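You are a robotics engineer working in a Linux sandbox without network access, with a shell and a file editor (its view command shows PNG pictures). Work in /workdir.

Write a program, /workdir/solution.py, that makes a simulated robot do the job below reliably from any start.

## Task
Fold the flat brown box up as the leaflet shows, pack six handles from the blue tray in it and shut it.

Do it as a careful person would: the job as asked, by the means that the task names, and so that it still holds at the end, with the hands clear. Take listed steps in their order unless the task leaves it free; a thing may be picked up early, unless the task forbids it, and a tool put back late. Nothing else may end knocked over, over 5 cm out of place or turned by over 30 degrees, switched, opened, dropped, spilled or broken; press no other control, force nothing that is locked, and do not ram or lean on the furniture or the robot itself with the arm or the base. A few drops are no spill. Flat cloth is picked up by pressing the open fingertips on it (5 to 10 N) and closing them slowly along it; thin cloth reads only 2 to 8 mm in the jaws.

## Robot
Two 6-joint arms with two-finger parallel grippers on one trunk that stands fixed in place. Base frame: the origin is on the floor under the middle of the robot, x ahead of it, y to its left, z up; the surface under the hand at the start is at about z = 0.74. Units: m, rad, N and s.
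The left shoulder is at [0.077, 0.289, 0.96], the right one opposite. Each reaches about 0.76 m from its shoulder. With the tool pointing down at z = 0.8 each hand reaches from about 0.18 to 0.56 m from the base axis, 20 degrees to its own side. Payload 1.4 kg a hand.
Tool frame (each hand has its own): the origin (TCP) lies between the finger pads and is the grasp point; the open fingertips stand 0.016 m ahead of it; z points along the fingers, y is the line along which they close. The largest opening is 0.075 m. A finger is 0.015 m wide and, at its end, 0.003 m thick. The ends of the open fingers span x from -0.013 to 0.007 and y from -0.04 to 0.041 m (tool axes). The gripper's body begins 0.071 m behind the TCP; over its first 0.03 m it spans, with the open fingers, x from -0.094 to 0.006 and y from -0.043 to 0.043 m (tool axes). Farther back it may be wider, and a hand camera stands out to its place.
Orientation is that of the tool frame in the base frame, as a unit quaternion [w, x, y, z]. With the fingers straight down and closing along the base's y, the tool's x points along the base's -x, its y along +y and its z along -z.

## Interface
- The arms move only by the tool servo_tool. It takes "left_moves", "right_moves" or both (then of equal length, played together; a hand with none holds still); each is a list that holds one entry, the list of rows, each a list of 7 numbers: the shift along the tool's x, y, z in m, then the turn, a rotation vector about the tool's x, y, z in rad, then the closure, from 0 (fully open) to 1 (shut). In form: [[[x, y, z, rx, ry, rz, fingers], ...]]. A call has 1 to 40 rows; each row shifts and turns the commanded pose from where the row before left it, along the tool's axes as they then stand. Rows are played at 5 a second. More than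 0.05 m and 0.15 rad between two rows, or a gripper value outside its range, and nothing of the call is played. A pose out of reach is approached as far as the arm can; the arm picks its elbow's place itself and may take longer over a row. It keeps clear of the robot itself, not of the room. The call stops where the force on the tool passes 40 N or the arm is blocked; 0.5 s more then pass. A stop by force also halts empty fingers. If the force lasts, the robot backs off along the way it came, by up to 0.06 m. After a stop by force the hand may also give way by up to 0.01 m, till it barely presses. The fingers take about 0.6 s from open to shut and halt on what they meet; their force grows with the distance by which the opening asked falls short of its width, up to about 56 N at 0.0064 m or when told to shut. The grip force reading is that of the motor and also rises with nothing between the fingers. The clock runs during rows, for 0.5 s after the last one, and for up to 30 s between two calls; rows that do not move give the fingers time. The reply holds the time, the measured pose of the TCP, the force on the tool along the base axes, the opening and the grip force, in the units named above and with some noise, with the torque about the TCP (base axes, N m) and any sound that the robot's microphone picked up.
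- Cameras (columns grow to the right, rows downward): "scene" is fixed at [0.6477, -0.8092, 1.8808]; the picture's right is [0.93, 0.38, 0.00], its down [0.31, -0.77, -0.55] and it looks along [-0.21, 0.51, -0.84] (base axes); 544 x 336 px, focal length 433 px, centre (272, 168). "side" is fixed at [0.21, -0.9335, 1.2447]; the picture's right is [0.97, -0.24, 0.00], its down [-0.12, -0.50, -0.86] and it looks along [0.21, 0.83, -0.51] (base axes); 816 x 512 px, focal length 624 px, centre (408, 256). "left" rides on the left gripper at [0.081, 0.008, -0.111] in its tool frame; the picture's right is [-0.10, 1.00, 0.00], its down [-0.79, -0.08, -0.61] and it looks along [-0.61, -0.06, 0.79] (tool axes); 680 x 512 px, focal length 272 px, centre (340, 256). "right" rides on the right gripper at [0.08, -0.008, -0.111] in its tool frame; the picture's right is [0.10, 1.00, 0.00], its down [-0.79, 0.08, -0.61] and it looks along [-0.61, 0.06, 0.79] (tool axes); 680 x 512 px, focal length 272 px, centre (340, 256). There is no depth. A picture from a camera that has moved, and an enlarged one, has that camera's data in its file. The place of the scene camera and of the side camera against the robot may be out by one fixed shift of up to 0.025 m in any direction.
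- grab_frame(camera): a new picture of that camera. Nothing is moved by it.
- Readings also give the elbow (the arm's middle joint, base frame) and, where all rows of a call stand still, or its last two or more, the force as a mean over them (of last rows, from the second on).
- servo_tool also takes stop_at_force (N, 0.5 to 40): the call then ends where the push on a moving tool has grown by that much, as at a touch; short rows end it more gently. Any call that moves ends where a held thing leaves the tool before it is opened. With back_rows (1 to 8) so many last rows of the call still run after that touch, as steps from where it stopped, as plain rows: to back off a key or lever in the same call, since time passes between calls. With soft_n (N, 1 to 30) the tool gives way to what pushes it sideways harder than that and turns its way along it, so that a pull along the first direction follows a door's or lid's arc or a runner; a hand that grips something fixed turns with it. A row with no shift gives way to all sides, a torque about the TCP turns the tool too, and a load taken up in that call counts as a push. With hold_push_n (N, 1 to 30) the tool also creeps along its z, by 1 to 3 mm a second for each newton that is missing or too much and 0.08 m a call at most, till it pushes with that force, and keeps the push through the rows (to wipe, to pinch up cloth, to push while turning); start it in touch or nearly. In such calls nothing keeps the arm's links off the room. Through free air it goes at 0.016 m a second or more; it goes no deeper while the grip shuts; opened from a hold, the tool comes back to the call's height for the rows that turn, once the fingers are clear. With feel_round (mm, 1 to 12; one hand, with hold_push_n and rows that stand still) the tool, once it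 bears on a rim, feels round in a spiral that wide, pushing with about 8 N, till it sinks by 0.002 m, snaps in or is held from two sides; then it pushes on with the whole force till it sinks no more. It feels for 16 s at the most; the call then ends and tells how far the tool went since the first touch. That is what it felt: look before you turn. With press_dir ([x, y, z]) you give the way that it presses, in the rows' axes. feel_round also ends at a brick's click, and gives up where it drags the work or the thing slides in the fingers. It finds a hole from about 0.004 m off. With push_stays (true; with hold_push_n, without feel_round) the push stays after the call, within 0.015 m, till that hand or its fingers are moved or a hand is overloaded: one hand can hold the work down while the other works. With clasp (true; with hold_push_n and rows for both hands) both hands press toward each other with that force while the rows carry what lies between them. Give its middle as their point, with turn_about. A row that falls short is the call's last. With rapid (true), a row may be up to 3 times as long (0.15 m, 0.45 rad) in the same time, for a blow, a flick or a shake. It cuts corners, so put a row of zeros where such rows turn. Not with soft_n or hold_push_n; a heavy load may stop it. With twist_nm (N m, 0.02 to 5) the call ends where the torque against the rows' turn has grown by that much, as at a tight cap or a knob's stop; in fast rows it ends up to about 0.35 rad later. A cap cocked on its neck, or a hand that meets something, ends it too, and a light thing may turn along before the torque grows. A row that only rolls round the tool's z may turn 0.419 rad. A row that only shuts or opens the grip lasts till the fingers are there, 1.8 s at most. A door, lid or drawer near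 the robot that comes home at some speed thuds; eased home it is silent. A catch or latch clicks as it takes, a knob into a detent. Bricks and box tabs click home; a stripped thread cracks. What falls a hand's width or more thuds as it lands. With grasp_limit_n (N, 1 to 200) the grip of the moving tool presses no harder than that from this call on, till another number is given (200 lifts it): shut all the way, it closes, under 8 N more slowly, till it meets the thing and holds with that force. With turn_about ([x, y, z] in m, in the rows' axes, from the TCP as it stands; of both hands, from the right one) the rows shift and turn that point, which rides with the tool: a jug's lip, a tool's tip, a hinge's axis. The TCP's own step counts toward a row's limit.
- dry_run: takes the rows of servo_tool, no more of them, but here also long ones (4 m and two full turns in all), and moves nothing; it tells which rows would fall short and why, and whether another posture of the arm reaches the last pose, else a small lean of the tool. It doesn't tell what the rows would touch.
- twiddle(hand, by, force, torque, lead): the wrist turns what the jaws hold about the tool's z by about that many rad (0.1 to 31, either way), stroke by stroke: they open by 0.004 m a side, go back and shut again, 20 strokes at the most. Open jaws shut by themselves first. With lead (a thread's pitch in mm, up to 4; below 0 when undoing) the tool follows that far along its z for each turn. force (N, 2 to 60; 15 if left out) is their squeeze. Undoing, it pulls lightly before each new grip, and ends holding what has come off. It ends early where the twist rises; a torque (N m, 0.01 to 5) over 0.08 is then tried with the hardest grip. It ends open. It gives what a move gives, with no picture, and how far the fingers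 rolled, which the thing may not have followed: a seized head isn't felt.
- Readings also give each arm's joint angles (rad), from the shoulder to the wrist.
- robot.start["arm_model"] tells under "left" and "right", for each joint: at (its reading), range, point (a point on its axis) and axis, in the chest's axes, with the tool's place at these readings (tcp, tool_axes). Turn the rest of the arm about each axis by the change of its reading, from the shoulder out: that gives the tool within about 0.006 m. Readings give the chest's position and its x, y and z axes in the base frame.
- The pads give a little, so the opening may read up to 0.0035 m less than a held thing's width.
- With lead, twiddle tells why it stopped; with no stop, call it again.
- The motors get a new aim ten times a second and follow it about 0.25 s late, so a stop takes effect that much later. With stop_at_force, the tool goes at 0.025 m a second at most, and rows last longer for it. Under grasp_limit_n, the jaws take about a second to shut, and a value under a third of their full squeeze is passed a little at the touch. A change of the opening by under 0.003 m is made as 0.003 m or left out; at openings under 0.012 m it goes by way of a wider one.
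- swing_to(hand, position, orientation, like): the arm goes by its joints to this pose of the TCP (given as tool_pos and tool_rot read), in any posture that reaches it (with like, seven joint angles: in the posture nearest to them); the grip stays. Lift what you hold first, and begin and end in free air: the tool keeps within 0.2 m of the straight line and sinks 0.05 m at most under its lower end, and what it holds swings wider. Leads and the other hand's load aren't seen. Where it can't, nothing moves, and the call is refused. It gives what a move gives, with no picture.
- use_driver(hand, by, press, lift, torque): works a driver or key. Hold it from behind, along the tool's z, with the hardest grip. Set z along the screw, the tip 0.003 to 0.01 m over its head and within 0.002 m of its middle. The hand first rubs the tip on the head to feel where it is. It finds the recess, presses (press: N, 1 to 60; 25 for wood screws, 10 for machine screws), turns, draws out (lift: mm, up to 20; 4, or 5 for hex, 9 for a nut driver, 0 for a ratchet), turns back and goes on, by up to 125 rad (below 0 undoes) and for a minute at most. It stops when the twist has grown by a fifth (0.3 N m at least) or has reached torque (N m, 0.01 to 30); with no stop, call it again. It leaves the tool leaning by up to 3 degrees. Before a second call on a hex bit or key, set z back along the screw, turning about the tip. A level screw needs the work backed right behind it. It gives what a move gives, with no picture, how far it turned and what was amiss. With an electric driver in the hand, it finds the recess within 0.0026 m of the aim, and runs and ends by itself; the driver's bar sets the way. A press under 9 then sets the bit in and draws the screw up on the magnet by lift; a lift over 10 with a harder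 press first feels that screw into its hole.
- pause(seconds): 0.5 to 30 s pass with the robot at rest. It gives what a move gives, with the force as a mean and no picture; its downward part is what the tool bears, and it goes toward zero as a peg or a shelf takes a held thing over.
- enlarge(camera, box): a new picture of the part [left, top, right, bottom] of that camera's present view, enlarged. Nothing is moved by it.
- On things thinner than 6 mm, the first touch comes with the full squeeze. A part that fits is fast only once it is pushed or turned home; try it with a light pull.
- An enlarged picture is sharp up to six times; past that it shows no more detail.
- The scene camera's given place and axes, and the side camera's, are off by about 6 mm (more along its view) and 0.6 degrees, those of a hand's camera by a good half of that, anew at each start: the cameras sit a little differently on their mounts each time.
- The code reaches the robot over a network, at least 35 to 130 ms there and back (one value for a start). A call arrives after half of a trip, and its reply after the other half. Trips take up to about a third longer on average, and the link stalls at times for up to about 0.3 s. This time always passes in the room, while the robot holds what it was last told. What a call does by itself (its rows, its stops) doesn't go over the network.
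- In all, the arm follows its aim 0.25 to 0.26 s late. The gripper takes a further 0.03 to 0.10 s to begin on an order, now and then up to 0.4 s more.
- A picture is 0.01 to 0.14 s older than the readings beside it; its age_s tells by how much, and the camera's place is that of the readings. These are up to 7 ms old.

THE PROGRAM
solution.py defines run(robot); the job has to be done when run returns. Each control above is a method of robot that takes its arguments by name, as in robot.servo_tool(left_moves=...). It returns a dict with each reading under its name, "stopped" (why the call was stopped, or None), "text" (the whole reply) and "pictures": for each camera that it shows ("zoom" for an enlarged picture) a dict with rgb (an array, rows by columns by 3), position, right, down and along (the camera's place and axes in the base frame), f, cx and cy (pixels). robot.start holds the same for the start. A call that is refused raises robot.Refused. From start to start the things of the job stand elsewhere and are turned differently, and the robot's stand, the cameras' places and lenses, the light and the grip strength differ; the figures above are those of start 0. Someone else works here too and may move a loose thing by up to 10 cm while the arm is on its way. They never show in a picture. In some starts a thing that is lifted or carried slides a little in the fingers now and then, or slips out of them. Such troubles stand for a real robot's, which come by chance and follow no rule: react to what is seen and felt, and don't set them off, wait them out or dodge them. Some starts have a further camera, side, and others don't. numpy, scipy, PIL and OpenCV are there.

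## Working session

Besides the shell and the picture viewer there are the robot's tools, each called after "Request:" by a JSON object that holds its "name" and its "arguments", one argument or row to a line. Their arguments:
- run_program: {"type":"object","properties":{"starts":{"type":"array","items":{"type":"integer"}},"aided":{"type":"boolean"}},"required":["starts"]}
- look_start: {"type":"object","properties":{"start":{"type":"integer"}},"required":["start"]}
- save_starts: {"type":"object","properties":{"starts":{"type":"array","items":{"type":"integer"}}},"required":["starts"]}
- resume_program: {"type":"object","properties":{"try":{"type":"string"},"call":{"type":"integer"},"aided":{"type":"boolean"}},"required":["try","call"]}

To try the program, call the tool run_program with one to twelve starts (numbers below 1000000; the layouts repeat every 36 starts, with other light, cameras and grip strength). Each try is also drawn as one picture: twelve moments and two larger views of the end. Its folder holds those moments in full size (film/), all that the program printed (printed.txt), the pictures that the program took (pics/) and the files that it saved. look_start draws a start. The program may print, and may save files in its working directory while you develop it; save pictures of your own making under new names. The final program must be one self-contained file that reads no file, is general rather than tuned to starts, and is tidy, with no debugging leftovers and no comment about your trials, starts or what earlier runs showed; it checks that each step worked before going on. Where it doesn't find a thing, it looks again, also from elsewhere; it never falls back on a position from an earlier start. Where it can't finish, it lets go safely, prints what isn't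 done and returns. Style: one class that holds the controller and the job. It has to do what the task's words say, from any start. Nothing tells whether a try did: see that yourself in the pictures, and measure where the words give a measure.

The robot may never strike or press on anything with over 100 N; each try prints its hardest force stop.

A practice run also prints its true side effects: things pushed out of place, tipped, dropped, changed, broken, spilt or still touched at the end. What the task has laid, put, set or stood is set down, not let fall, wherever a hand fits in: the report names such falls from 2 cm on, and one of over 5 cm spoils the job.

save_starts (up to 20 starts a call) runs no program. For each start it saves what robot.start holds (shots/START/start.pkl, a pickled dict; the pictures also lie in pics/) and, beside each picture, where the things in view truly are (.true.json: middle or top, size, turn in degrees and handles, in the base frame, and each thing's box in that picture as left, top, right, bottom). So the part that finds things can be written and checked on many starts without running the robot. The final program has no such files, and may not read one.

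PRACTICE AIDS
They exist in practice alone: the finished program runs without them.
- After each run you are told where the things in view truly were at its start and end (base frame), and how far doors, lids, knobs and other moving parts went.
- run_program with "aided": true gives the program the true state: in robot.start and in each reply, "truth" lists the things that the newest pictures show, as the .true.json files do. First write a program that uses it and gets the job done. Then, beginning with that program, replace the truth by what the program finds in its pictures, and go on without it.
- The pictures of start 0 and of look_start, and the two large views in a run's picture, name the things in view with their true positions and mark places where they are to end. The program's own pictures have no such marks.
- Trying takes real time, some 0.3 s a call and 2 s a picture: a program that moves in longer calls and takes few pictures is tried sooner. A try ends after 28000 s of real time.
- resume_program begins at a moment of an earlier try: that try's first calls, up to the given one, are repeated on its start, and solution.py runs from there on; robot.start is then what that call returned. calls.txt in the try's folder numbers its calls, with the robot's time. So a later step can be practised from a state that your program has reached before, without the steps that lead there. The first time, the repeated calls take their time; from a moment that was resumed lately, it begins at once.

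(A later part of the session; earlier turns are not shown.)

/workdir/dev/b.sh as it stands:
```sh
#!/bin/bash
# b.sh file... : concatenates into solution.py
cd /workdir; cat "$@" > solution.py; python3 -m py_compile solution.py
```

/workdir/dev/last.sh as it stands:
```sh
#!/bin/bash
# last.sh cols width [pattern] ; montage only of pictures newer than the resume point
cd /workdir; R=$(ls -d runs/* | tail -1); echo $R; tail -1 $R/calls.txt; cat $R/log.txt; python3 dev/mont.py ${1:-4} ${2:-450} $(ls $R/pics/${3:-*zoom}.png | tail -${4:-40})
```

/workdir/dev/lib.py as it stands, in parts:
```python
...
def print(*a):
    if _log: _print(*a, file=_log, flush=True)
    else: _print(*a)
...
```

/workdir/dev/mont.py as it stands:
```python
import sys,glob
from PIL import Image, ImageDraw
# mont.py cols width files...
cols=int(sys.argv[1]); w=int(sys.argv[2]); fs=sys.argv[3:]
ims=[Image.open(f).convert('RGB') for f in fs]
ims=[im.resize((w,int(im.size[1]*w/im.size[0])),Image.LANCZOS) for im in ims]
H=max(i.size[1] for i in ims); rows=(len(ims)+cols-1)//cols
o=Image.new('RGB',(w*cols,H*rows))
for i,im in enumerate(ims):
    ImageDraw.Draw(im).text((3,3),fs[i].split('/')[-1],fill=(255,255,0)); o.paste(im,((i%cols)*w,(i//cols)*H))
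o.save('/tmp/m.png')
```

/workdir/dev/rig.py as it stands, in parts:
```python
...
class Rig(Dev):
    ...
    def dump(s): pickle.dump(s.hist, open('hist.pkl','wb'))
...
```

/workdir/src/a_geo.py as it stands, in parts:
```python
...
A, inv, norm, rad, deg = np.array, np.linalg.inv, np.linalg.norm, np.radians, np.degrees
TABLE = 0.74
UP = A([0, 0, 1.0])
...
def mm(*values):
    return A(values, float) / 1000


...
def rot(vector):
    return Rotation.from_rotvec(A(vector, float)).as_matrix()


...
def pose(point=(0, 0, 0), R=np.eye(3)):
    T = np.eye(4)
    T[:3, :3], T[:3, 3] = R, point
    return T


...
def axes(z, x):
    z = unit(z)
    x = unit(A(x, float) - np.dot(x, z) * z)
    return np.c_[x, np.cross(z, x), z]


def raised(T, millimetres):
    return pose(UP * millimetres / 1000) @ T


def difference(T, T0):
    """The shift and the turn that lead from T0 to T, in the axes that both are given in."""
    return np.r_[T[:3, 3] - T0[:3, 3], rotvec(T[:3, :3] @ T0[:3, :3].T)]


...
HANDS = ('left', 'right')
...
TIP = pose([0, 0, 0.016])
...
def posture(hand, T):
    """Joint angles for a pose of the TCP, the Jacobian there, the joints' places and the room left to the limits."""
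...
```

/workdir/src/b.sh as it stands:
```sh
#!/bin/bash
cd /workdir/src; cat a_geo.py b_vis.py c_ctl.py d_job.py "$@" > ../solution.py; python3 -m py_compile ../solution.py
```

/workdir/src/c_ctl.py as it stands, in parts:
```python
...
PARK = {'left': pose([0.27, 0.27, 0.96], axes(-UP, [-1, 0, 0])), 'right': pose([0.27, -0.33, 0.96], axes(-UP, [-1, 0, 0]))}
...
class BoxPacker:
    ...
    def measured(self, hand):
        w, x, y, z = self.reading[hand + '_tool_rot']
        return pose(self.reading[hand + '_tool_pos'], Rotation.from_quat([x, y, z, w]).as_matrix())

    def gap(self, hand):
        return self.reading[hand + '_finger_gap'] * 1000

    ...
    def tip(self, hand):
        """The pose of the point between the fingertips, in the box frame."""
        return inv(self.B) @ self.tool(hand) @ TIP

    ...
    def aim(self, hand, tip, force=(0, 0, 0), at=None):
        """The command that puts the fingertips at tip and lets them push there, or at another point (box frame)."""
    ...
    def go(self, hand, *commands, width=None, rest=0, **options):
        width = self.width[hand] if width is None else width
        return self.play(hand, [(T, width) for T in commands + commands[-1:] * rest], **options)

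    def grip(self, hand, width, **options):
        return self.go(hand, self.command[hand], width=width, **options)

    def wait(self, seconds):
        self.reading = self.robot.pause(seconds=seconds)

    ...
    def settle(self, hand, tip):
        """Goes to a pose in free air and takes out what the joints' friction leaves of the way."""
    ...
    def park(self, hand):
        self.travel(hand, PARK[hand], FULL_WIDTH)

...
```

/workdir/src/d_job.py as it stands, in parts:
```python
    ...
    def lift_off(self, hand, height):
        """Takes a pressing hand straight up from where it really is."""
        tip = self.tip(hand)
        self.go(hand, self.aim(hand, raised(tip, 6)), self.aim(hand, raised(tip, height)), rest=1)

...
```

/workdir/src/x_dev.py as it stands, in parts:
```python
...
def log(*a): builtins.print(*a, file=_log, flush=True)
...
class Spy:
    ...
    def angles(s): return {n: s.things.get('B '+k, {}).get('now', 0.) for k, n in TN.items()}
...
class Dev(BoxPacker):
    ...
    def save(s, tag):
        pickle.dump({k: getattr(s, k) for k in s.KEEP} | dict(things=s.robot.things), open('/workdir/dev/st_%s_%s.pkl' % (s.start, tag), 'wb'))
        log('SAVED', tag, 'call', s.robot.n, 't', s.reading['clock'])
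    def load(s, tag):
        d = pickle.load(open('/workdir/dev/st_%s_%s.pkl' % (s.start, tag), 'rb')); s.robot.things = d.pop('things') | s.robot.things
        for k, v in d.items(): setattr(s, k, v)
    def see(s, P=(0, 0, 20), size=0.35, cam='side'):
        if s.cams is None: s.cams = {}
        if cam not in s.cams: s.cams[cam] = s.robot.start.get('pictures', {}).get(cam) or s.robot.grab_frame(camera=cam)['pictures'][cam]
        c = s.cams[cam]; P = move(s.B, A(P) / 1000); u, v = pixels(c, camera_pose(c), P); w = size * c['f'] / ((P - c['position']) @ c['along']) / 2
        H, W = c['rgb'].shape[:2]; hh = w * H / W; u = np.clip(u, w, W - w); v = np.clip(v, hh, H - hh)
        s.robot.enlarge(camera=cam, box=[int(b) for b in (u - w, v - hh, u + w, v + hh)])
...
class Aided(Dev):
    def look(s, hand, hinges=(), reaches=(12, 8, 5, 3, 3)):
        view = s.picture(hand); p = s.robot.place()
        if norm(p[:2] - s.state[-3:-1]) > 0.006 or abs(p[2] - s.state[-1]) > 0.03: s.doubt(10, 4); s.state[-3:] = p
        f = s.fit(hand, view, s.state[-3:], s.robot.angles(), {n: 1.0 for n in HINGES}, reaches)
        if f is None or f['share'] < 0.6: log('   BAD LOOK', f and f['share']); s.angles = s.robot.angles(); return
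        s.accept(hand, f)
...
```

```bash
cd /workdir; bash dev/last.sh 3 600 '*right' 3
```

```text
runs/041_start5
275 474.7 s enlarge
0 gap 22.0 g 16 [88.6, 88.1, 74.6] [0.399, -0.111, 0.768] [-6. 58.  8.] [1.8, 0.4, -2.9]
10 gap 21.6 g 10 [88.6, 86.8, 76.6] [0.399, -0.111, 0.768] [-7. 58.  9.] [1.2, 0.3, -3.0]
14 gap 20.8 g 13 [88.6, 85.4, 78.8] [0.398, -0.11, 0.769] [-7. 59.  9.] [-1.5, 2.3, -3.1]
18 gap 20.4 g 15 [88.6, 84.2, 80.6] [0.398, -0.11, 0.769] [-7. 59.  9.] [-0.3, 1.8, -3.3]
14 gap 20.4 g 13 [88.6, 83.9, 81.1] [0.398, -0.11, 0.769] [-7. 59.  9.] [0.6, 1.4, -2.5]
8 gap 20.4 g 7 [88.6, 83.7, 81.4] [0.398, -0.11, 0.77] [-7. 59. 10.] [-0.6, 3.0, -3.7]
25 gap 14.8 g 17 [89.3, 71.5, 101.6] [0.397, -0.107, 0.77] [-7. 61. 11.] [5.8, -2.7, -3.0]
5 gap 8.4 g 38 [89.9, 70.3, 109.8] [0.395, -0.105, 0.771] [-7. 64. 12.] [4.3, -2.6, -0.7]
```

View /tmp/m.png

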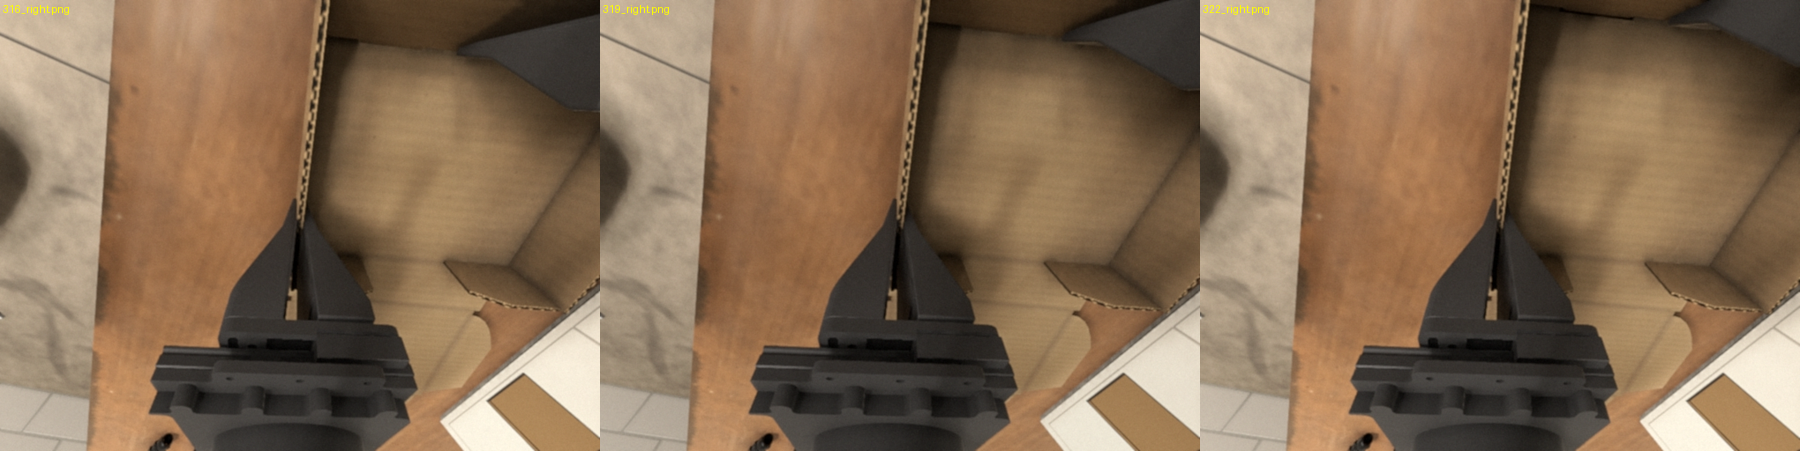

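```bash
cd /workdir; python3 - <<'EOF'
from PIL import Image
im=Image.open('runs/041_start5/pics/322_right.png').crop((340,0,680,70)).resize((1700,350),Image.LANCZOS)
import numpy as np
a=np.array(im).astype(float); a=np.clip((a/255)**0.6*255*1.3,0,255)
Image.fromarray(a.astype('uint8')).save('/tmp/m.png')
import json
for p in ('start0/pics/000_scene.true.json',):
    for t in json.load(open(p)):
        if 'inner' in t['name'] or 'lid' in t['name'] or 'top' in t['name']: print(t)
EOF
ls pics; ls start0
```

```text
picsTraceback (most recent call last):
  File "<stdin>", line 8, in <module>
FileNotFoundError: [Errno 2] No such file or directory: 'start0/pics/000_scene.true.json'
```

View /tmp/m.png

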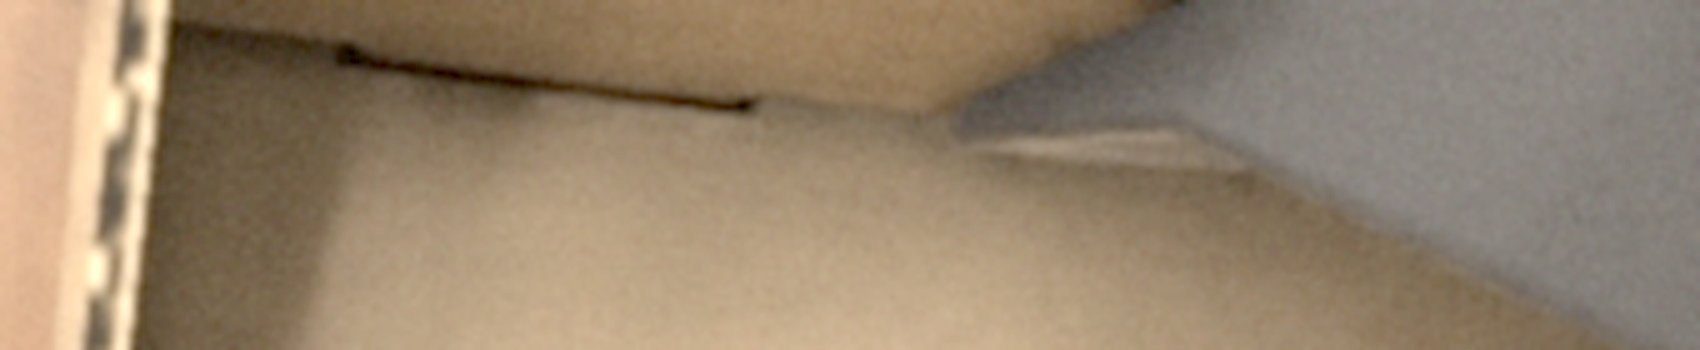

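```bash
cd /workdir/src; cat > e3.py <<'EOF'
@guard
def run(robot):
    d = Aided(robot); d.load('front'); d.robot.n=251
    hand='left'
    for h in HANDS: d.command[h]=d.measured(h)
    def st(tag):
        d.robot.grab_frame(camera='right'); d.see((0,70,20),.2); a=d.robot.angles(); f,r,i=[a[k] for k in ('front','rim','inner')]
        v=76.5+48.2*np.cos(rad(f))+6.8*np.cos(rad(f+r))+49.4*np.cos(rad(f+r+i)); z=1.4+48.2*np.sin(rad(f))+6.8*np.sin(rad(f+r))+49.4*np.sin(rad(f+r+i))
        log(tag, 'gap %.1f g %.0f'%(d.gap(hand), d.reading['left_grasp_force']), f,r,i, 'tab %.1f %.1f'%(v,z), np.round(d.tip(hand)[:3,3]*1000), d.reading['left_wrist_force'])
    def raw(w, n=3, **o):
        d.reading = d.robot.servo_tool(left_moves=[[[0,0,0,0,0,0,1-w/75]]*n], **o)
    st('0')
    for w in (15,12,9,13,8,12):
        raw(w, grasp_limit_n=200); st(w)
EOF
./b.sh x_dev.py e3.py
```

```text
(no output)
```

Request:
{"name": "resume_program", "arguments": {
  "try": "040_start5",
  "call": 251,
  "aided": true
}}

```text
start 5: the program ran to its end; ended at 473 s after 21 calls; force stops 0; side effects: flat box right side is still touched; picture: runs/042_start5/film.png
truly, at the start (base frame, m): flat brown box middle [0.43, -0.17, 0.741], turned 180.0 degrees; handle middle [0.514, 0.126, 0.757], turned -80.0 degrees; flat brown box inside top [0.43, -0.172, 0.743], turned 180.0 degrees; handle middle [0.333, 0.162, 0.757], turned -74.0 degrees; handle middle [0.499, 0.197, 0.757], turned -70.0 degrees; handle middle [0.416, 0.179, 0.757], turned -81.0 degrees; handle middle [0.431, 0.109, 0.757], turned -73.0 degrees; handle middle [0.348, 0.091, 0.757], turned -84.0 degrees; flat brown box right front ear middle [0.32, -0.067, 0.741], turned to -0.0 degrees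 (shut 90.0, open 0.0); flat brown box right side middle [0.319, -0.17, 0.741], turned to 0.0 degrees (shut 90.0, open 0.0); flat brown box front wall middle [0.43, -0.069, 0.741], turned to -0.0 degrees (shut 90.0, open 0.0); flat brown box wall top middle [0.43, -0.042, 0.741], turned to -0.0 degrees (shut 90.0, open 0.0); flat brown box inner wall middle [0.43, -0.015, 0.741], turned to 0.0 degrees (shut 90.0, open 0.0); flat brown box right back ear middle [0.319, -0.27, 0.741], turned to 0.0 degrees (shut 90.0, open 0.0); flat brown box back wall middle [0.43, -0.271, 0.741], turned to -0.0 degrees (shut 90.0, open 0.0); flat brown box left front ear middle [0.541, -0.068, 0.741], turned to -0.0 degrees (shut 90.0, open 0.0)
truly, at the end (base frame, m): flat brown box middle [0.421, -0.171, 0.742], turned -161.0 degrees; handle middle [0.514, 0.126, 0.757], turned -80.0 degrees; flat brown box inside top [0.421, -0.173, 0.743], turned -161.0 degrees; handle middle [0.333, 0.162, 0.757], turned -74.0 degrees; handle middle [0.499, 0.197, 0.757], turned -70.0 degrees; handle middle [0.416, 0.179, 0.757], turned -81.0 degrees; handle middle [0.431, 0.109, 0.757], turned -73.0 degrees; handle middle [0.348, 0.091, 0.757], turned -84.0 degrees; flat brown box inner wall middle [0.398, -0.105, 0.767], turned to 98.8 degrees (shut 90.0, open 0.0); flat brown box front wall middle [0.396, -0.099, 0.766], turned to 89.5 degrees (shut 90.0, open 0.0); flat brown box wall top middle [0.397, -0.102, 0.79], turned to 80.3 degrees (shut 90.0, open 0.0); flat brown box right side middle [0.339, -0.2, 0.766], turned to 90.0 degrees (shut 90.0, open 0.0); flat brown box right front ear middle [0.343, -0.121, 0.766], turned to 89.6 degrees (shut 90.0, open 0.0); flat brown box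 right back ear middle [0.389, -0.264, 0.766], turned to 81.8 degrees (shut 90.0, open 0.0); flat brown box left front ear middle [0.451, -0.083, 0.766], turned to 89.6 degrees (shut 90.0, open 0.0); flat brown box back wall middle [0.454, -0.267, 0.742], turned to -0.3 degrees (shut 90.0, open 0.0)
truly, parts that move: flat brown box right front ear turns from 90 (shut) to 0 (open) degrees: -0 at the start, -0 to 89.6 on the way, 89.6 at the end; flat brown box right side turns from 90 (shut) to 0 (open) degrees: 0 at the start, 0 to 90.7 on the way, 90 at the end; flat brown box front wall turns from 90 (shut) to 0 (open) degrees: -0 at the start, -0 to 89.6 on the way, 89.5 at the end; flat brown box wall top turns from 90 (shut) to 0 (open) degrees: -0 at the start, -0 to 88.3 on the way, 80.3 at the end; flat brown box inner wall turns from 90 (shut) to 0 (open) degrees: 0 at the start, 0 to 101 on the way, 98.8 at the end; flat brown box right back ear turns from 90 (shut) to 0 (open) degrees: 0 at the start, 0 to 81.8 on the way, 81.8 at the end; flat brown box back wall turns from 90 (shut) to 0 (open) degrees: -0 at the start, -0.3 to 0.6 on the way, -0.3 at the end; flat brown box left front ear turns from 90 (shut) to 0 (open) degrees: -0 at the start, -0 to 89.7 on the way, 89.6 at the end
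```

```bash
cd /workdir; bash dev/last.sh 3 600 '*right' 3
```

```text
runs/042_start5
272 473.0 s enlarge
0 gap 22.0 g 16 88.6 88.1 74.6 tab 55.1 3.2 [-6. 58.  8.] [1.8, 0.4, -2.9]
   NOTE 255 stopped in row 2 (left hand): the held thing left the tool; the commanded pose is now the measured one
15 gap 15.2 g 0 89.5 78.4 100.5 tab 68.9 1.6 [-7. 65. 14.] [-0.2, 0.0, -0.3]
12 gap 12.0 g 0 89.5 78.8 100.1 tab 68.9 1.6 [-7. 64. 13.] [0.4, 1.0, -0.2]
9 gap 9.6 g 6 89.6 79.4 101.0 tab 70.2 1.5 [-8. 65. 13.] [-1.7, 1.3, 0.8]
13 gap 13.6 g 0 89.5 79.5 99.5 tab 69.0 1.5 [-8. 65. 13.] [-1.4, 3.1, 0.4]
   NOTE 267 heard: click, click
8 gap 8.8 g 31 89.6 80.4 100.1 tab 70.2 1.4 [-7. 64. 14.] [1.4, -1.4, 1.1]
12 gap 12.0 g 0 89.5 80.3 98.8 tab 69.0 1.4 [-7. 63. 12.] [1.7, -2.8, -0.5]
```

```bash
cd /workdir/src; cat > e3.py <<'EOF'
@guard
def run(robot):
    d = Aided(robot); d.load('front'); d.robot.n=272
    hand='left'
    for h in HANDS: d.command[h]=d.measured(h)
    def st(tag):
        d.see((0,70,20),.3); a=d.robot.angles(); f,r,i=[a[k] for k in ('front','rim','inner')]
        log(tag, 'gap %.1f g %.0f'%(d.gap(hand), d.reading['left_grasp_force']), f,r,i, np.round(d.tip(hand)[:3,3]*1000), d.reading['left_wrist_force'])
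    d.grip('left',25); d.lift_off('left',70); 
    d.grip('right',25); d.lift_off('right',70); d.park('right'); d.look('left'); st('up')
    T=d.tip('left'); T=pose(mm(0,73,52), axes(-UP, T[:3,0]))
    d.go('left', d.aim('left',raised(T,20)), width=0); d.settle('left', raised(T,6))
    d.go('left', *[d.aim('left',raised(T,z)) for z in (3,0,-3,-6)], *[d.aim('left',T,[0,0,-f]) for f in (8,14,20,20)]); st('press')
    d.wait(3); st('press')
    d.lift_off('left',50); st('off'); d.park('left'); st('off')
    d.save('walled')
EOF
./b.sh x_dev.py e3.py
```

```text
(no output)
```

Request:
{"name": "resume_program", "arguments": {
  "try": "042_start5",
  "call": 272,
  "aided": true
}}

```text
start 5: the program ran to its end; ended at 495 s after 19 calls; force stops 0; side effects: none; picture: runs/043_start5/film.png
truly, at the start (base frame, m): flat brown box middle [0.43, -0.17, 0.741], turned 180.0 degrees; handle middle [0.514, 0.126, 0.757], turned -80.0 degrees; flat brown box inside top [0.43, -0.172, 0.743], turned 180.0 degrees; handle middle [0.333, 0.162, 0.757], turned -74.0 degrees; handle middle [0.499, 0.197, 0.757], turned -70.0 degrees; handle middle [0.416, 0.179, 0.757], turned -81.0 degrees; handle middle [0.431, 0.109, 0.757], turned -73.0 degrees; handle middle [0.348, 0.091, 0.757], turned -84.0 degrees; flat brown box right front ear middle [0.32, -0.067, 0.741], turned to -0.0 degrees (shut 90.0, open 0.0); flat brown box right side middle [0.319, -0.17, 0.741], turned to 0.0 degrees (shut 90.0, open 0.0); flat brown box front wall middle [0.43, -0.069, 0.741], turned to -0.0 degrees (shut 90.0, open 0.0); flat brown box wall top middle [0.43, -0.042, 0.741], turned to -0.0 degrees (shut 90.0, open 0.0); flat brown box inner wall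 middle [0.43, -0.015, 0.741], turned to 0.0 degrees (shut 90.0, open 0.0); flat brown box right back ear middle [0.319, -0.27, 0.741], turned to 0.0 degrees (shut 90.0, open 0.0); flat brown box back wall middle [0.43, -0.271, 0.741], turned to -0.0 degrees (shut 90.0, open 0.0); flat brown box left front ear middle [0.541, -0.068, 0.741], turned to -0.0 degrees (shut 90.0, open 0.0)
truly, at the end (base frame, m): flat brown box middle [0.421, -0.171, 0.742], turned -161.0 degrees; handle middle [0.514, 0.126, 0.757], turned -80.0 degrees; flat brown box inside top [0.421, -0.173, 0.743], turned -161.0 degrees; handle middle [0.333, 0.162, 0.757], turned -74.0 degrees; handle middle [0.499, 0.197, 0.757], turned -70.0 degrees; handle middle [0.416, 0.179, 0.757], turned -81.0 degrees; handle middle [0.431, 0.109, 0.757], turned -73.0 degrees; handle middle [0.348, 0.091, 0.757], turned -84.0 degrees; flat brown box wall top middle [0.397, -0.102, 0.79], turned to 80.3 degrees (shut 90.0, open 0.0); flat brown box inner wall middle [0.398, -0.105, 0.767], turned to 98.8 degrees (shut 90.0, open 0.0); flat brown box front wall middle [0.396, -0.099, 0.766], turned to 89.5 degrees (shut 90.0, open 0.0); flat brown box left front ear middle [0.451, -0.083, 0.766], turned to 89.6 degrees (shut 90.0, open 0.0); flat brown box right front ear middle [0.343, -0.121, 0.766], turned to 89.6 degrees (shut 90.0, open 0.0); flat brown box left side middle [0.503, -0.143, 0.766], turned to 88.7 degrees (shut 90.0, open 0.0); flat brown box right side middle [0.339, -0.2, 0.766], turned to 90.0 degrees (shut 90.0, open 0.0); flat brown box left back ear middle [0.501, -0.221, 0.766], turned to 90.3 degrees (shut 90.0, open 0.0)
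truly, parts that move: flat brown box right front ear turns from 90 (shut) to 0 (open) degrees: -0 at the start, -0 to 89.6 on the way, 89.6 at the end; flat brown box right side turns from 90 (shut) to 0 (open) degrees: 0 at the start, 0 to 90.7 on the way, 90 at the end; flat brown box front wall turns from 90 (shut) to 0 (open) degrees: -0 at the start, -0 to 89.6 on the way, 89.5 at the end; flat brown box wall top turns from 90 (shut) to 0 (open) degrees: -0 at the start, -0 to 88.3 on the way, 80.3 at the end; flat brown box inner wall turns from 90 (shut) to 0 (open) degrees: 0 at the start, 0 to 101 on the way, 98.8 at the end; flat brown box right back ear turns from 90 (shut) to 0 (open) degrees: 0 at the start, 0 to 81.8 on the way, 81.8 at the end; flat brown box back wall turns from 90 (shut) to 0 (open) degrees: -0 at the start, -0.3 to 0.6 on the way, -0.2 at the end; flat brown box left front ear turns from 90 (shut) to 0 (open) degrees: -0 at the start, -0 to 89.6 on the way, 89.6 at the end
```

```bash
cd /workdir; bash dev/last.sh 3 500 '*zoom' 3
```

```text
runs/043_start5
291 494.5 s enlarge
   BAD LOOK 0.39853673027549685
up gap 24.8 g 0 89.5 80.3 98.8 [-4. 48. 74.] [-8.3, 8.3, -3.4]
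press gap 0.0 g 44 89.5 80.3 98.8 [-0. 95. -2.] [-4.3, 3.0, 5.4]
press gap 0.0 g 43 89.5 80.3 98.8 [-0. 95. -2.] [-2.1, 2.1, 5.7]
off gap 0.0 g 44 89.5 80.3 98.8 [ 1. 86. 50.] [-5.4, 5.8, -0.4]
   NOTE 290 left hand out of reach, approached as far as the arm can: row 1 (row 1: joint 4 at its end (1 is at the shoulder); short by 0.008 m and 0.0 rad)
off gap 74.8 g 0 89.5 80.3 98.8 [16. 51. 76.] [-3.8, 4.4, -2.7]
SAVED walled call 291 t 494.4
```

View /tmp/m.png

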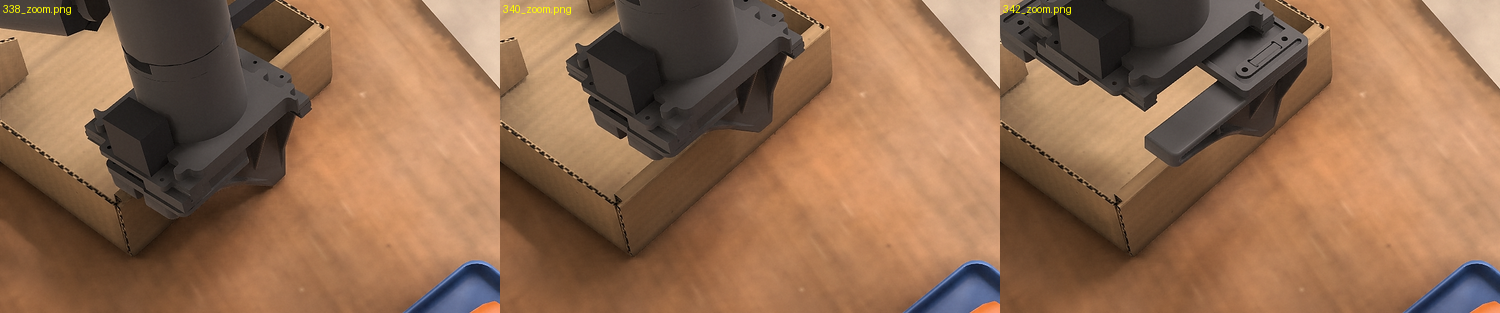

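```bash
cd /workdir; python3 dev/mont.py 4 480 $(for i in 0 1 2 3 4 6 7 9 11 14 17 19; do echo shots/$i/pics/000_scene.png; done); cat dev/layouts.json | cut -c1-600; cat runs/011_start14/printed.txt runs/011_start14/log.txt 2>/dev/null | head -20 | cut -c1-400
```

```text
{"0": [0.385, -0.231, 0.0], "1": [0.52, -0.174, -9.0], "2": [0.499, -0.175, -13.0], "3": [0.418, -0.295, 0.0], "4": [0.368, -0.062, -18.0], "5": [0.43, -0.17, 0.0], "6": [0.475, -0.174, 19.0], "7": [0.405, -0.168, 13.0], "8": [0.441, -0.203, -14.0], "9": [0.412, -0.144, -23.0], "10": [0.405, -0.232, -9.0], "11": [0.354, -0.103, 3.0], "12": [0.395, -0.096, 4.0], "13": [0.506, -0.15, -13.0], "14": [0.506, -0.101, -3.0], "15": [0.403, -0.123, 8.0], "16": [0.447, -0.228, -13.0], "17": [0.473, -0.205, 3.0], "18": [0.377, -0.239, 3.0], "19": [0.409, -0.238, 22.0]}
NOTE ['left hand out of reach, approached as far as the arm can: row 4 (row 4: joint 4 at its end (1 is at the shoulder); short by 0.001 m and 0.07 rad)']
NOTE ['left hand out of reach, approached as far as the arm can: row 1 (row 1: joint 4 at its end (1 is at the shoulder); short by 0.002 m and 0.07 rad)']
```

View /tmp/m.png

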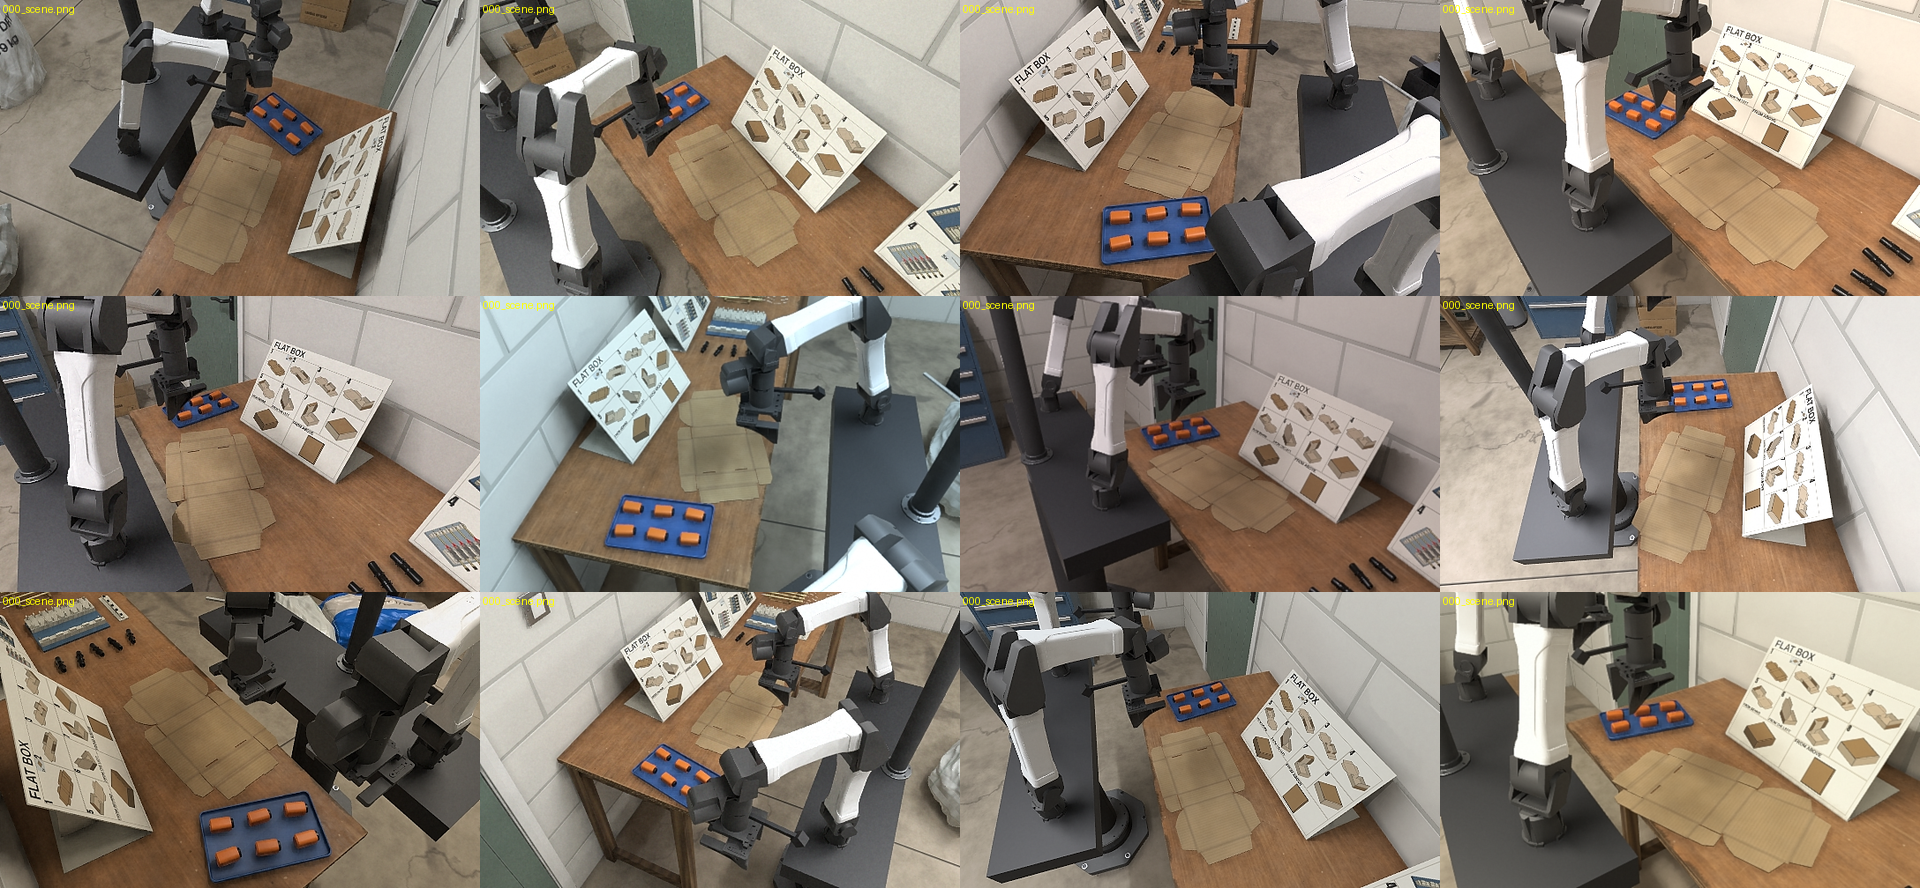

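```bash
cd /workdir/src; cat > e3.py <<'EOF'
@guard
def run(robot):
    d = Aided(robot); d.go('left', PARK['left'])
    out=[]
    def ok(T):
        here=d.command['right']; mid=pose([0.45,T[1,3],T[2,3]+.05],T[:3,:3]); rows=[]
        for a,b in ((here,mid),(mid,T)): rows.append([*map(float,difference(inv(a)@b,np.eye(4))),0.5])
        r=robot.dry_run(right_moves=[rows]); return r['text']
    for y in (-0.15,-0.3):
      for lean in (0,20,35):
        for head in (0,60,90,-90):
            R=rot([0,-rad(lean),0])@rot([0,0,rad(head)])@axes(-UP,[-1,0,0])
            lo,hi=0.15,0.45; last=''
            for k in range(7):
                x=(lo+hi)/2; T=pose([x,y,TABLE+.003],R)@inv(TIP); t=ok(T)
                if 'short' in t or 'meet' in t: lo=x; last=t
                else: hi=x
            T=pose([hi,y,TABLE+.003],R)@inv(TIP); out.append((y,lean,head,hi,T,last))
            log(y,lean,head,'%.3f'%hi,'room %.2f'%posture('right',T)['room'],last[:200].replace('\n',' '))
    pickle.dump(out,open('/workdir/dev/body.pkl','wb'))
EOF
./b.sh x_dev.py e3.py
```

```text
(no output)
```

Request:
{"name": "run_program", "arguments": {
  "starts": [5],
  "aided": true
}}

```text
start 5: the program ran to its end; ended at 20 s after 169 calls; force stops 0; side effects: none; picture: runs/044_start5/film.png
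truly, at the start (base frame, m): flat brown box middle [0.43, -0.17, 0.741], turned 180.0 degrees; handle middle [0.514, 0.126, 0.757], turned -80.0 degrees; flat brown box inside top [0.43, -0.172, 0.743], turned 180.0 degrees; handle middle [0.333, 0.162, 0.757], turned -74.0 degrees; handle middle [0.499, 0.197, 0.757], turned -70.0 degrees; handle middle [0.416, 0.179, 0.757], turned -81.0 degrees; handle middle [0.431, 0.109, 0.757], turned -73.0 degrees; handle middle [0.348, 0.091, 0.757], turned -84.0 degrees; flat brown box right front ear middle [0.32, -0.067, 0.741], turned to -0.0 degrees (shut 90.0, open 0.0); flat brown box right side middle [0.319, -0.17, 0.741], turned to 0.0 degrees (shut 90.0, open 0.0); flat brown box front wall middle [0.43, -0.069, 0.741], turned to -0.0 degrees (shut 90.0, open 0.0); flat brown box wall top middle [0.43, -0.042, 0.741], turned to -0.0 degrees (shut 90.0, open 0.0); flat brown box inner wall middle [0.43, -0.015, 0.741], turned to 0.0 degrees (shut 90.0, open 0.0); flat brown box right back ear middle [0.319, -0.27, 0.741], turned to 0.0 degrees (shut 90.0, open 0.0); flat brown box back wall middle [0.43, -0.271, 0.741], turned to -0.0 degrees (shut 90.0, open 0.0); flat brown box left front ear middle [0.541, -0.068, 0.741], turned to -0.0 degrees (shut 90.0, open 0.0)
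truly, at the end (base frame, m): flat brown box middle [0.43, -0.17, 0.741], turned 180.0 degrees; handle middle [0.514, 0.126, 0.757], turned -80.0 degrees; flat brown box inside top [0.43, -0.172, 0.743], turned 180.0 degrees; handle middle [0.333, 0.162, 0.757], turned -74.0 degrees; handle middle [0.499, 0.197, 0.757], turned -70.0 degrees; handle middle [0.416, 0.179, 0.757], turned -81.0 degrees; handle middle [0.431, 0.109, 0.757], turned -73.0 degrees; handle middle [0.348, 0.091, 0.757], turned -84.0 degrees; flat brown box right front ear middle [0.32, -0.067, 0.741], turned to -0.0 degrees (shut 90.0, open 0.0); flat brown box right side middle [0.319, -0.17, 0.741], turned to 0.0 degrees (shut 90.0, open 0.0); flat brown box front wall middle [0.43, -0.069, 0.741], turned to -0.0 degrees (shut 90.0, open 0.0); flat brown box wall top middle [0.43, -0.042, 0.741], turned to -0.0 degrees (shut 90.0, open 0.0); flat brown box inner wall middle [0.43, -0.015, 0.741], turned to 0.0 degrees (shut 90.0, open 0.0); flat brown box right back ear middle [0.319, -0.27, 0.741], turned to 0.0 degrees (shut 90.0, open 0.0); blue tray middle [0.423, 0.144, 0.746], turned -78.0 degrees; flat brown box back wall middle [0.43, -0.271, 0.741], turned to -0.0 degrees (shut 90.0, open 0.0)
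truly, parts that move: flat brown box right front ear turns from 90 (shut) to 0 (open) degrees: -0 at the start, -0 to -0 on the way, -0 at the end; flat brown box right side turns from 90 (shut) to 0 (open) degrees: 0 at the start, 0 to 0 on the way, 0 at the end; flat brown box front wall turns from 90 (shut) to 0 (open) degrees: -0 at the start, -0 to -0 on the way, -0 at the end; flat brown box wall top turns from 90 (shut) to 0 (open) degrees: -0 at the start, -0 to -0 on the way, -0 at the end; flat brown box inner wall turns from 90 (shut) to 0 (open) degrees: 0 at the start, 0 to 0 on the way, 0 at the end; flat brown box right back ear turns from 90 (shut) to 0 (open) degrees: 0 at the start, 0 to 0 on the way, 0 at the end; flat brown box back wall turns from 90 (shut) to 0 (open) degrees: -0 at the start, -0 to -0 on the way, -0 at the end; flat brown box left front ear turns from 90 (shut) to 0 (open) degrees: -0 at the start, -0 to -0 on the way, -0 at the end
```

```bash
cd /workdir; cat $(ls -d runs/* | tail -1)/log.txt | cut -c1-220
```

```text
-0.15 0 0 0.171 room 0.46 right hand would fall short: row 2 (row 2: the arm would meet the robot's body; short by 0.003 m and 0.0 rad; no clear posture reaches the last pose from here; it does with the tool turned by [-
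-0.15 0 60 0.220 room 0.66 right hand would fall short: row 2 (row 2: the arm would meet the robot's body; short by 0.005 m and 0.0 rad; no clear posture reaches the last pose from here; it does with the tool turned by [
-0.15 0 90 0.227 room 0.63 right hand would fall short: row 2 (row 2: the arm would meet the robot's body; short by 0.004 m and 0.0 rad; no clear posture reaches the last pose from here; it does with the tool turned by [
-0.15 0 -90 0.255 room -0.01 right hand would fall short: row 2 (row 2: joint 6 at its end (1 is at the shoulder); short by 0.007 m and 0.0 rad; no clear posture reaches the last pose from here; it does with the tool tur
-0.15 20 0 0.307 room 0.60 right hand would fall short: row 2 (row 2: the arm would meet the robot's body; short by 0.004 m and 0.0 rad; no clear posture reaches the last pose from here; it does with the tool turned by [
-0.15 20 60 0.258 room 0.51 right hand would fall short: row 2 (row 2: the arm would meet the robot's body; short by 0.004 m and 0.0 rad; no clear posture reaches the last pose from here; it does with the tool turned by 
-0.15 20 90 0.251 room 0.46 right hand would fall short: row 2 (row 2: the arm would meet the robot's body; short by 0.005 m and 0.0 rad; no clear posture reaches the last pose from here; it does with the tool turned by 
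-0.15 20 -90 0.307 room -0.01 right hand would fall short: row 2 (row 2: joint 6 at its end (1 is at the shoulder); short by 0.006 m and 0.0 rad; no clear posture reaches the last pose from here; it does with the tool tu
-0.15 35 0 0.326 room 0.43 right hand would fall short: row 2 (row 2: the arm would meet the robot's body; short by 0.004 m and 0.0 rad; no clear posture reaches the last pose from here; it does with the tool turned by [
-0.15 35 60 0.286 room 0.40 right hand would fall short: row 2 (row 2: the arm would meet the robot's body; short by 0.006 m and 0.0 rad; no clear posture reaches the last pose from here; it does with the tool turned by 
-0.15 35 90 0.277 room 0.38 right hand would fall short: row 2 (row 2: the arm would meet the robot's body; short by 0.003 m and 0.0 rad; no clear posture reaches the last pose from here; it does with the tool turned by 
-0.15 35 -90 0.326 room -0.01 right hand would fall short: row 2 (row 2: joint 6 at its end (1 is at the shoulder); short by 0.005 m and 0.0 rad; no clear posture reaches the last pose from here; it does with the tool tu
-0.3 0 0 0.204 room 0.35 right hand would fall short: row 2 (row 2: the arm would meet the robot's body; short by 0.005 m and 0.0 rad; no clear posture reaches the last pose from here; it does with the tool turned by [-0
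-0.3 0 60 0.220 room 0.34 right hand would fall short: row 2 (row 2: the arm would meet the robot's body; short by 0.004 m and 0.0 rad; no clear posture reaches the last pose from here; it does with the tool turned by [-
-0.3 0 90 0.227 room 0.29 right hand would fall short: row 2 (row 2: the arm would meet the robot's body; short by 0.004 m and 0.0 rad; no clear posture reaches the last pose from here; it does with the tool turned by [-
-0.3 0 -90 0.227 room 0.29 right hand would fall short: row 2 (row 2: the arm would meet the robot's body; short by 0.004 m and 0.0 rad; no clear posture reaches the last pose from here; it does with the tool turned by [
-0.3 20 0 0.307 room 0.40 right hand would fall short: row 2 (row 2: the arm would meet the robot's body; short by 0.004 m and 0.0 rad; no clear posture reaches the last pose from here; it does with the tool turned by [-
-0.3 20 60 0.258 room 0.14 right hand would fall short: row 2 (row 2: the arm would meet the robot's body; short by 0.004 m and 0.0 rad; no clear posture reaches the last pose from here; it does with the tool turned by [
-0.3 20 90 0.253 room 0.04 right hand would fall short: row 2 (row 2: the arm would meet the robot's body; short by 0.004 m and 0.0 rad; no clear posture reaches the last pose from here; it does with the tool turned by [
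-0.3 20 -90 0.253 room 0.04 right hand would fall short: row 2 (row 2: the arm would meet the robot's body; short by 0.004 m and 0.0 rad; no clear posture reaches the last pose from here; it does with the tool turned by 
-0.3 35 0 0.328 room 0.21 right hand would fall short: row 2 (row 2: the arm would meet the robot's body; short by 0.003 m and 0.0 rad; no clear posture reaches the last pose from here; it does with the tool turned by [-
-0.3 35 60 0.286 room -0.01 right hand would fall short: row 2 (row 2: the arm would meet the robot's body; short by 0.006 m and 0.0 rad; no clear posture reaches the last pose from here; it does with the tool turned by 
-0.3 35 90 0.300 room -0.02 right hand would fall short: row 2 (row 2: joint 3 at its end (1 is at the shoulder); short by 0.005 m and 0.0 rad; no clear posture reaches the last pose from here; it does with the tool turn
-0.3 35 -90 0.300 room -0.02 right hand would fall short: row 2 (row 2: joint 3 at its end (1 is at the shoulder); short by 0.006 m and 0.0 rad; no clear posture reaches the last pose from here; it does with the tool tur
```

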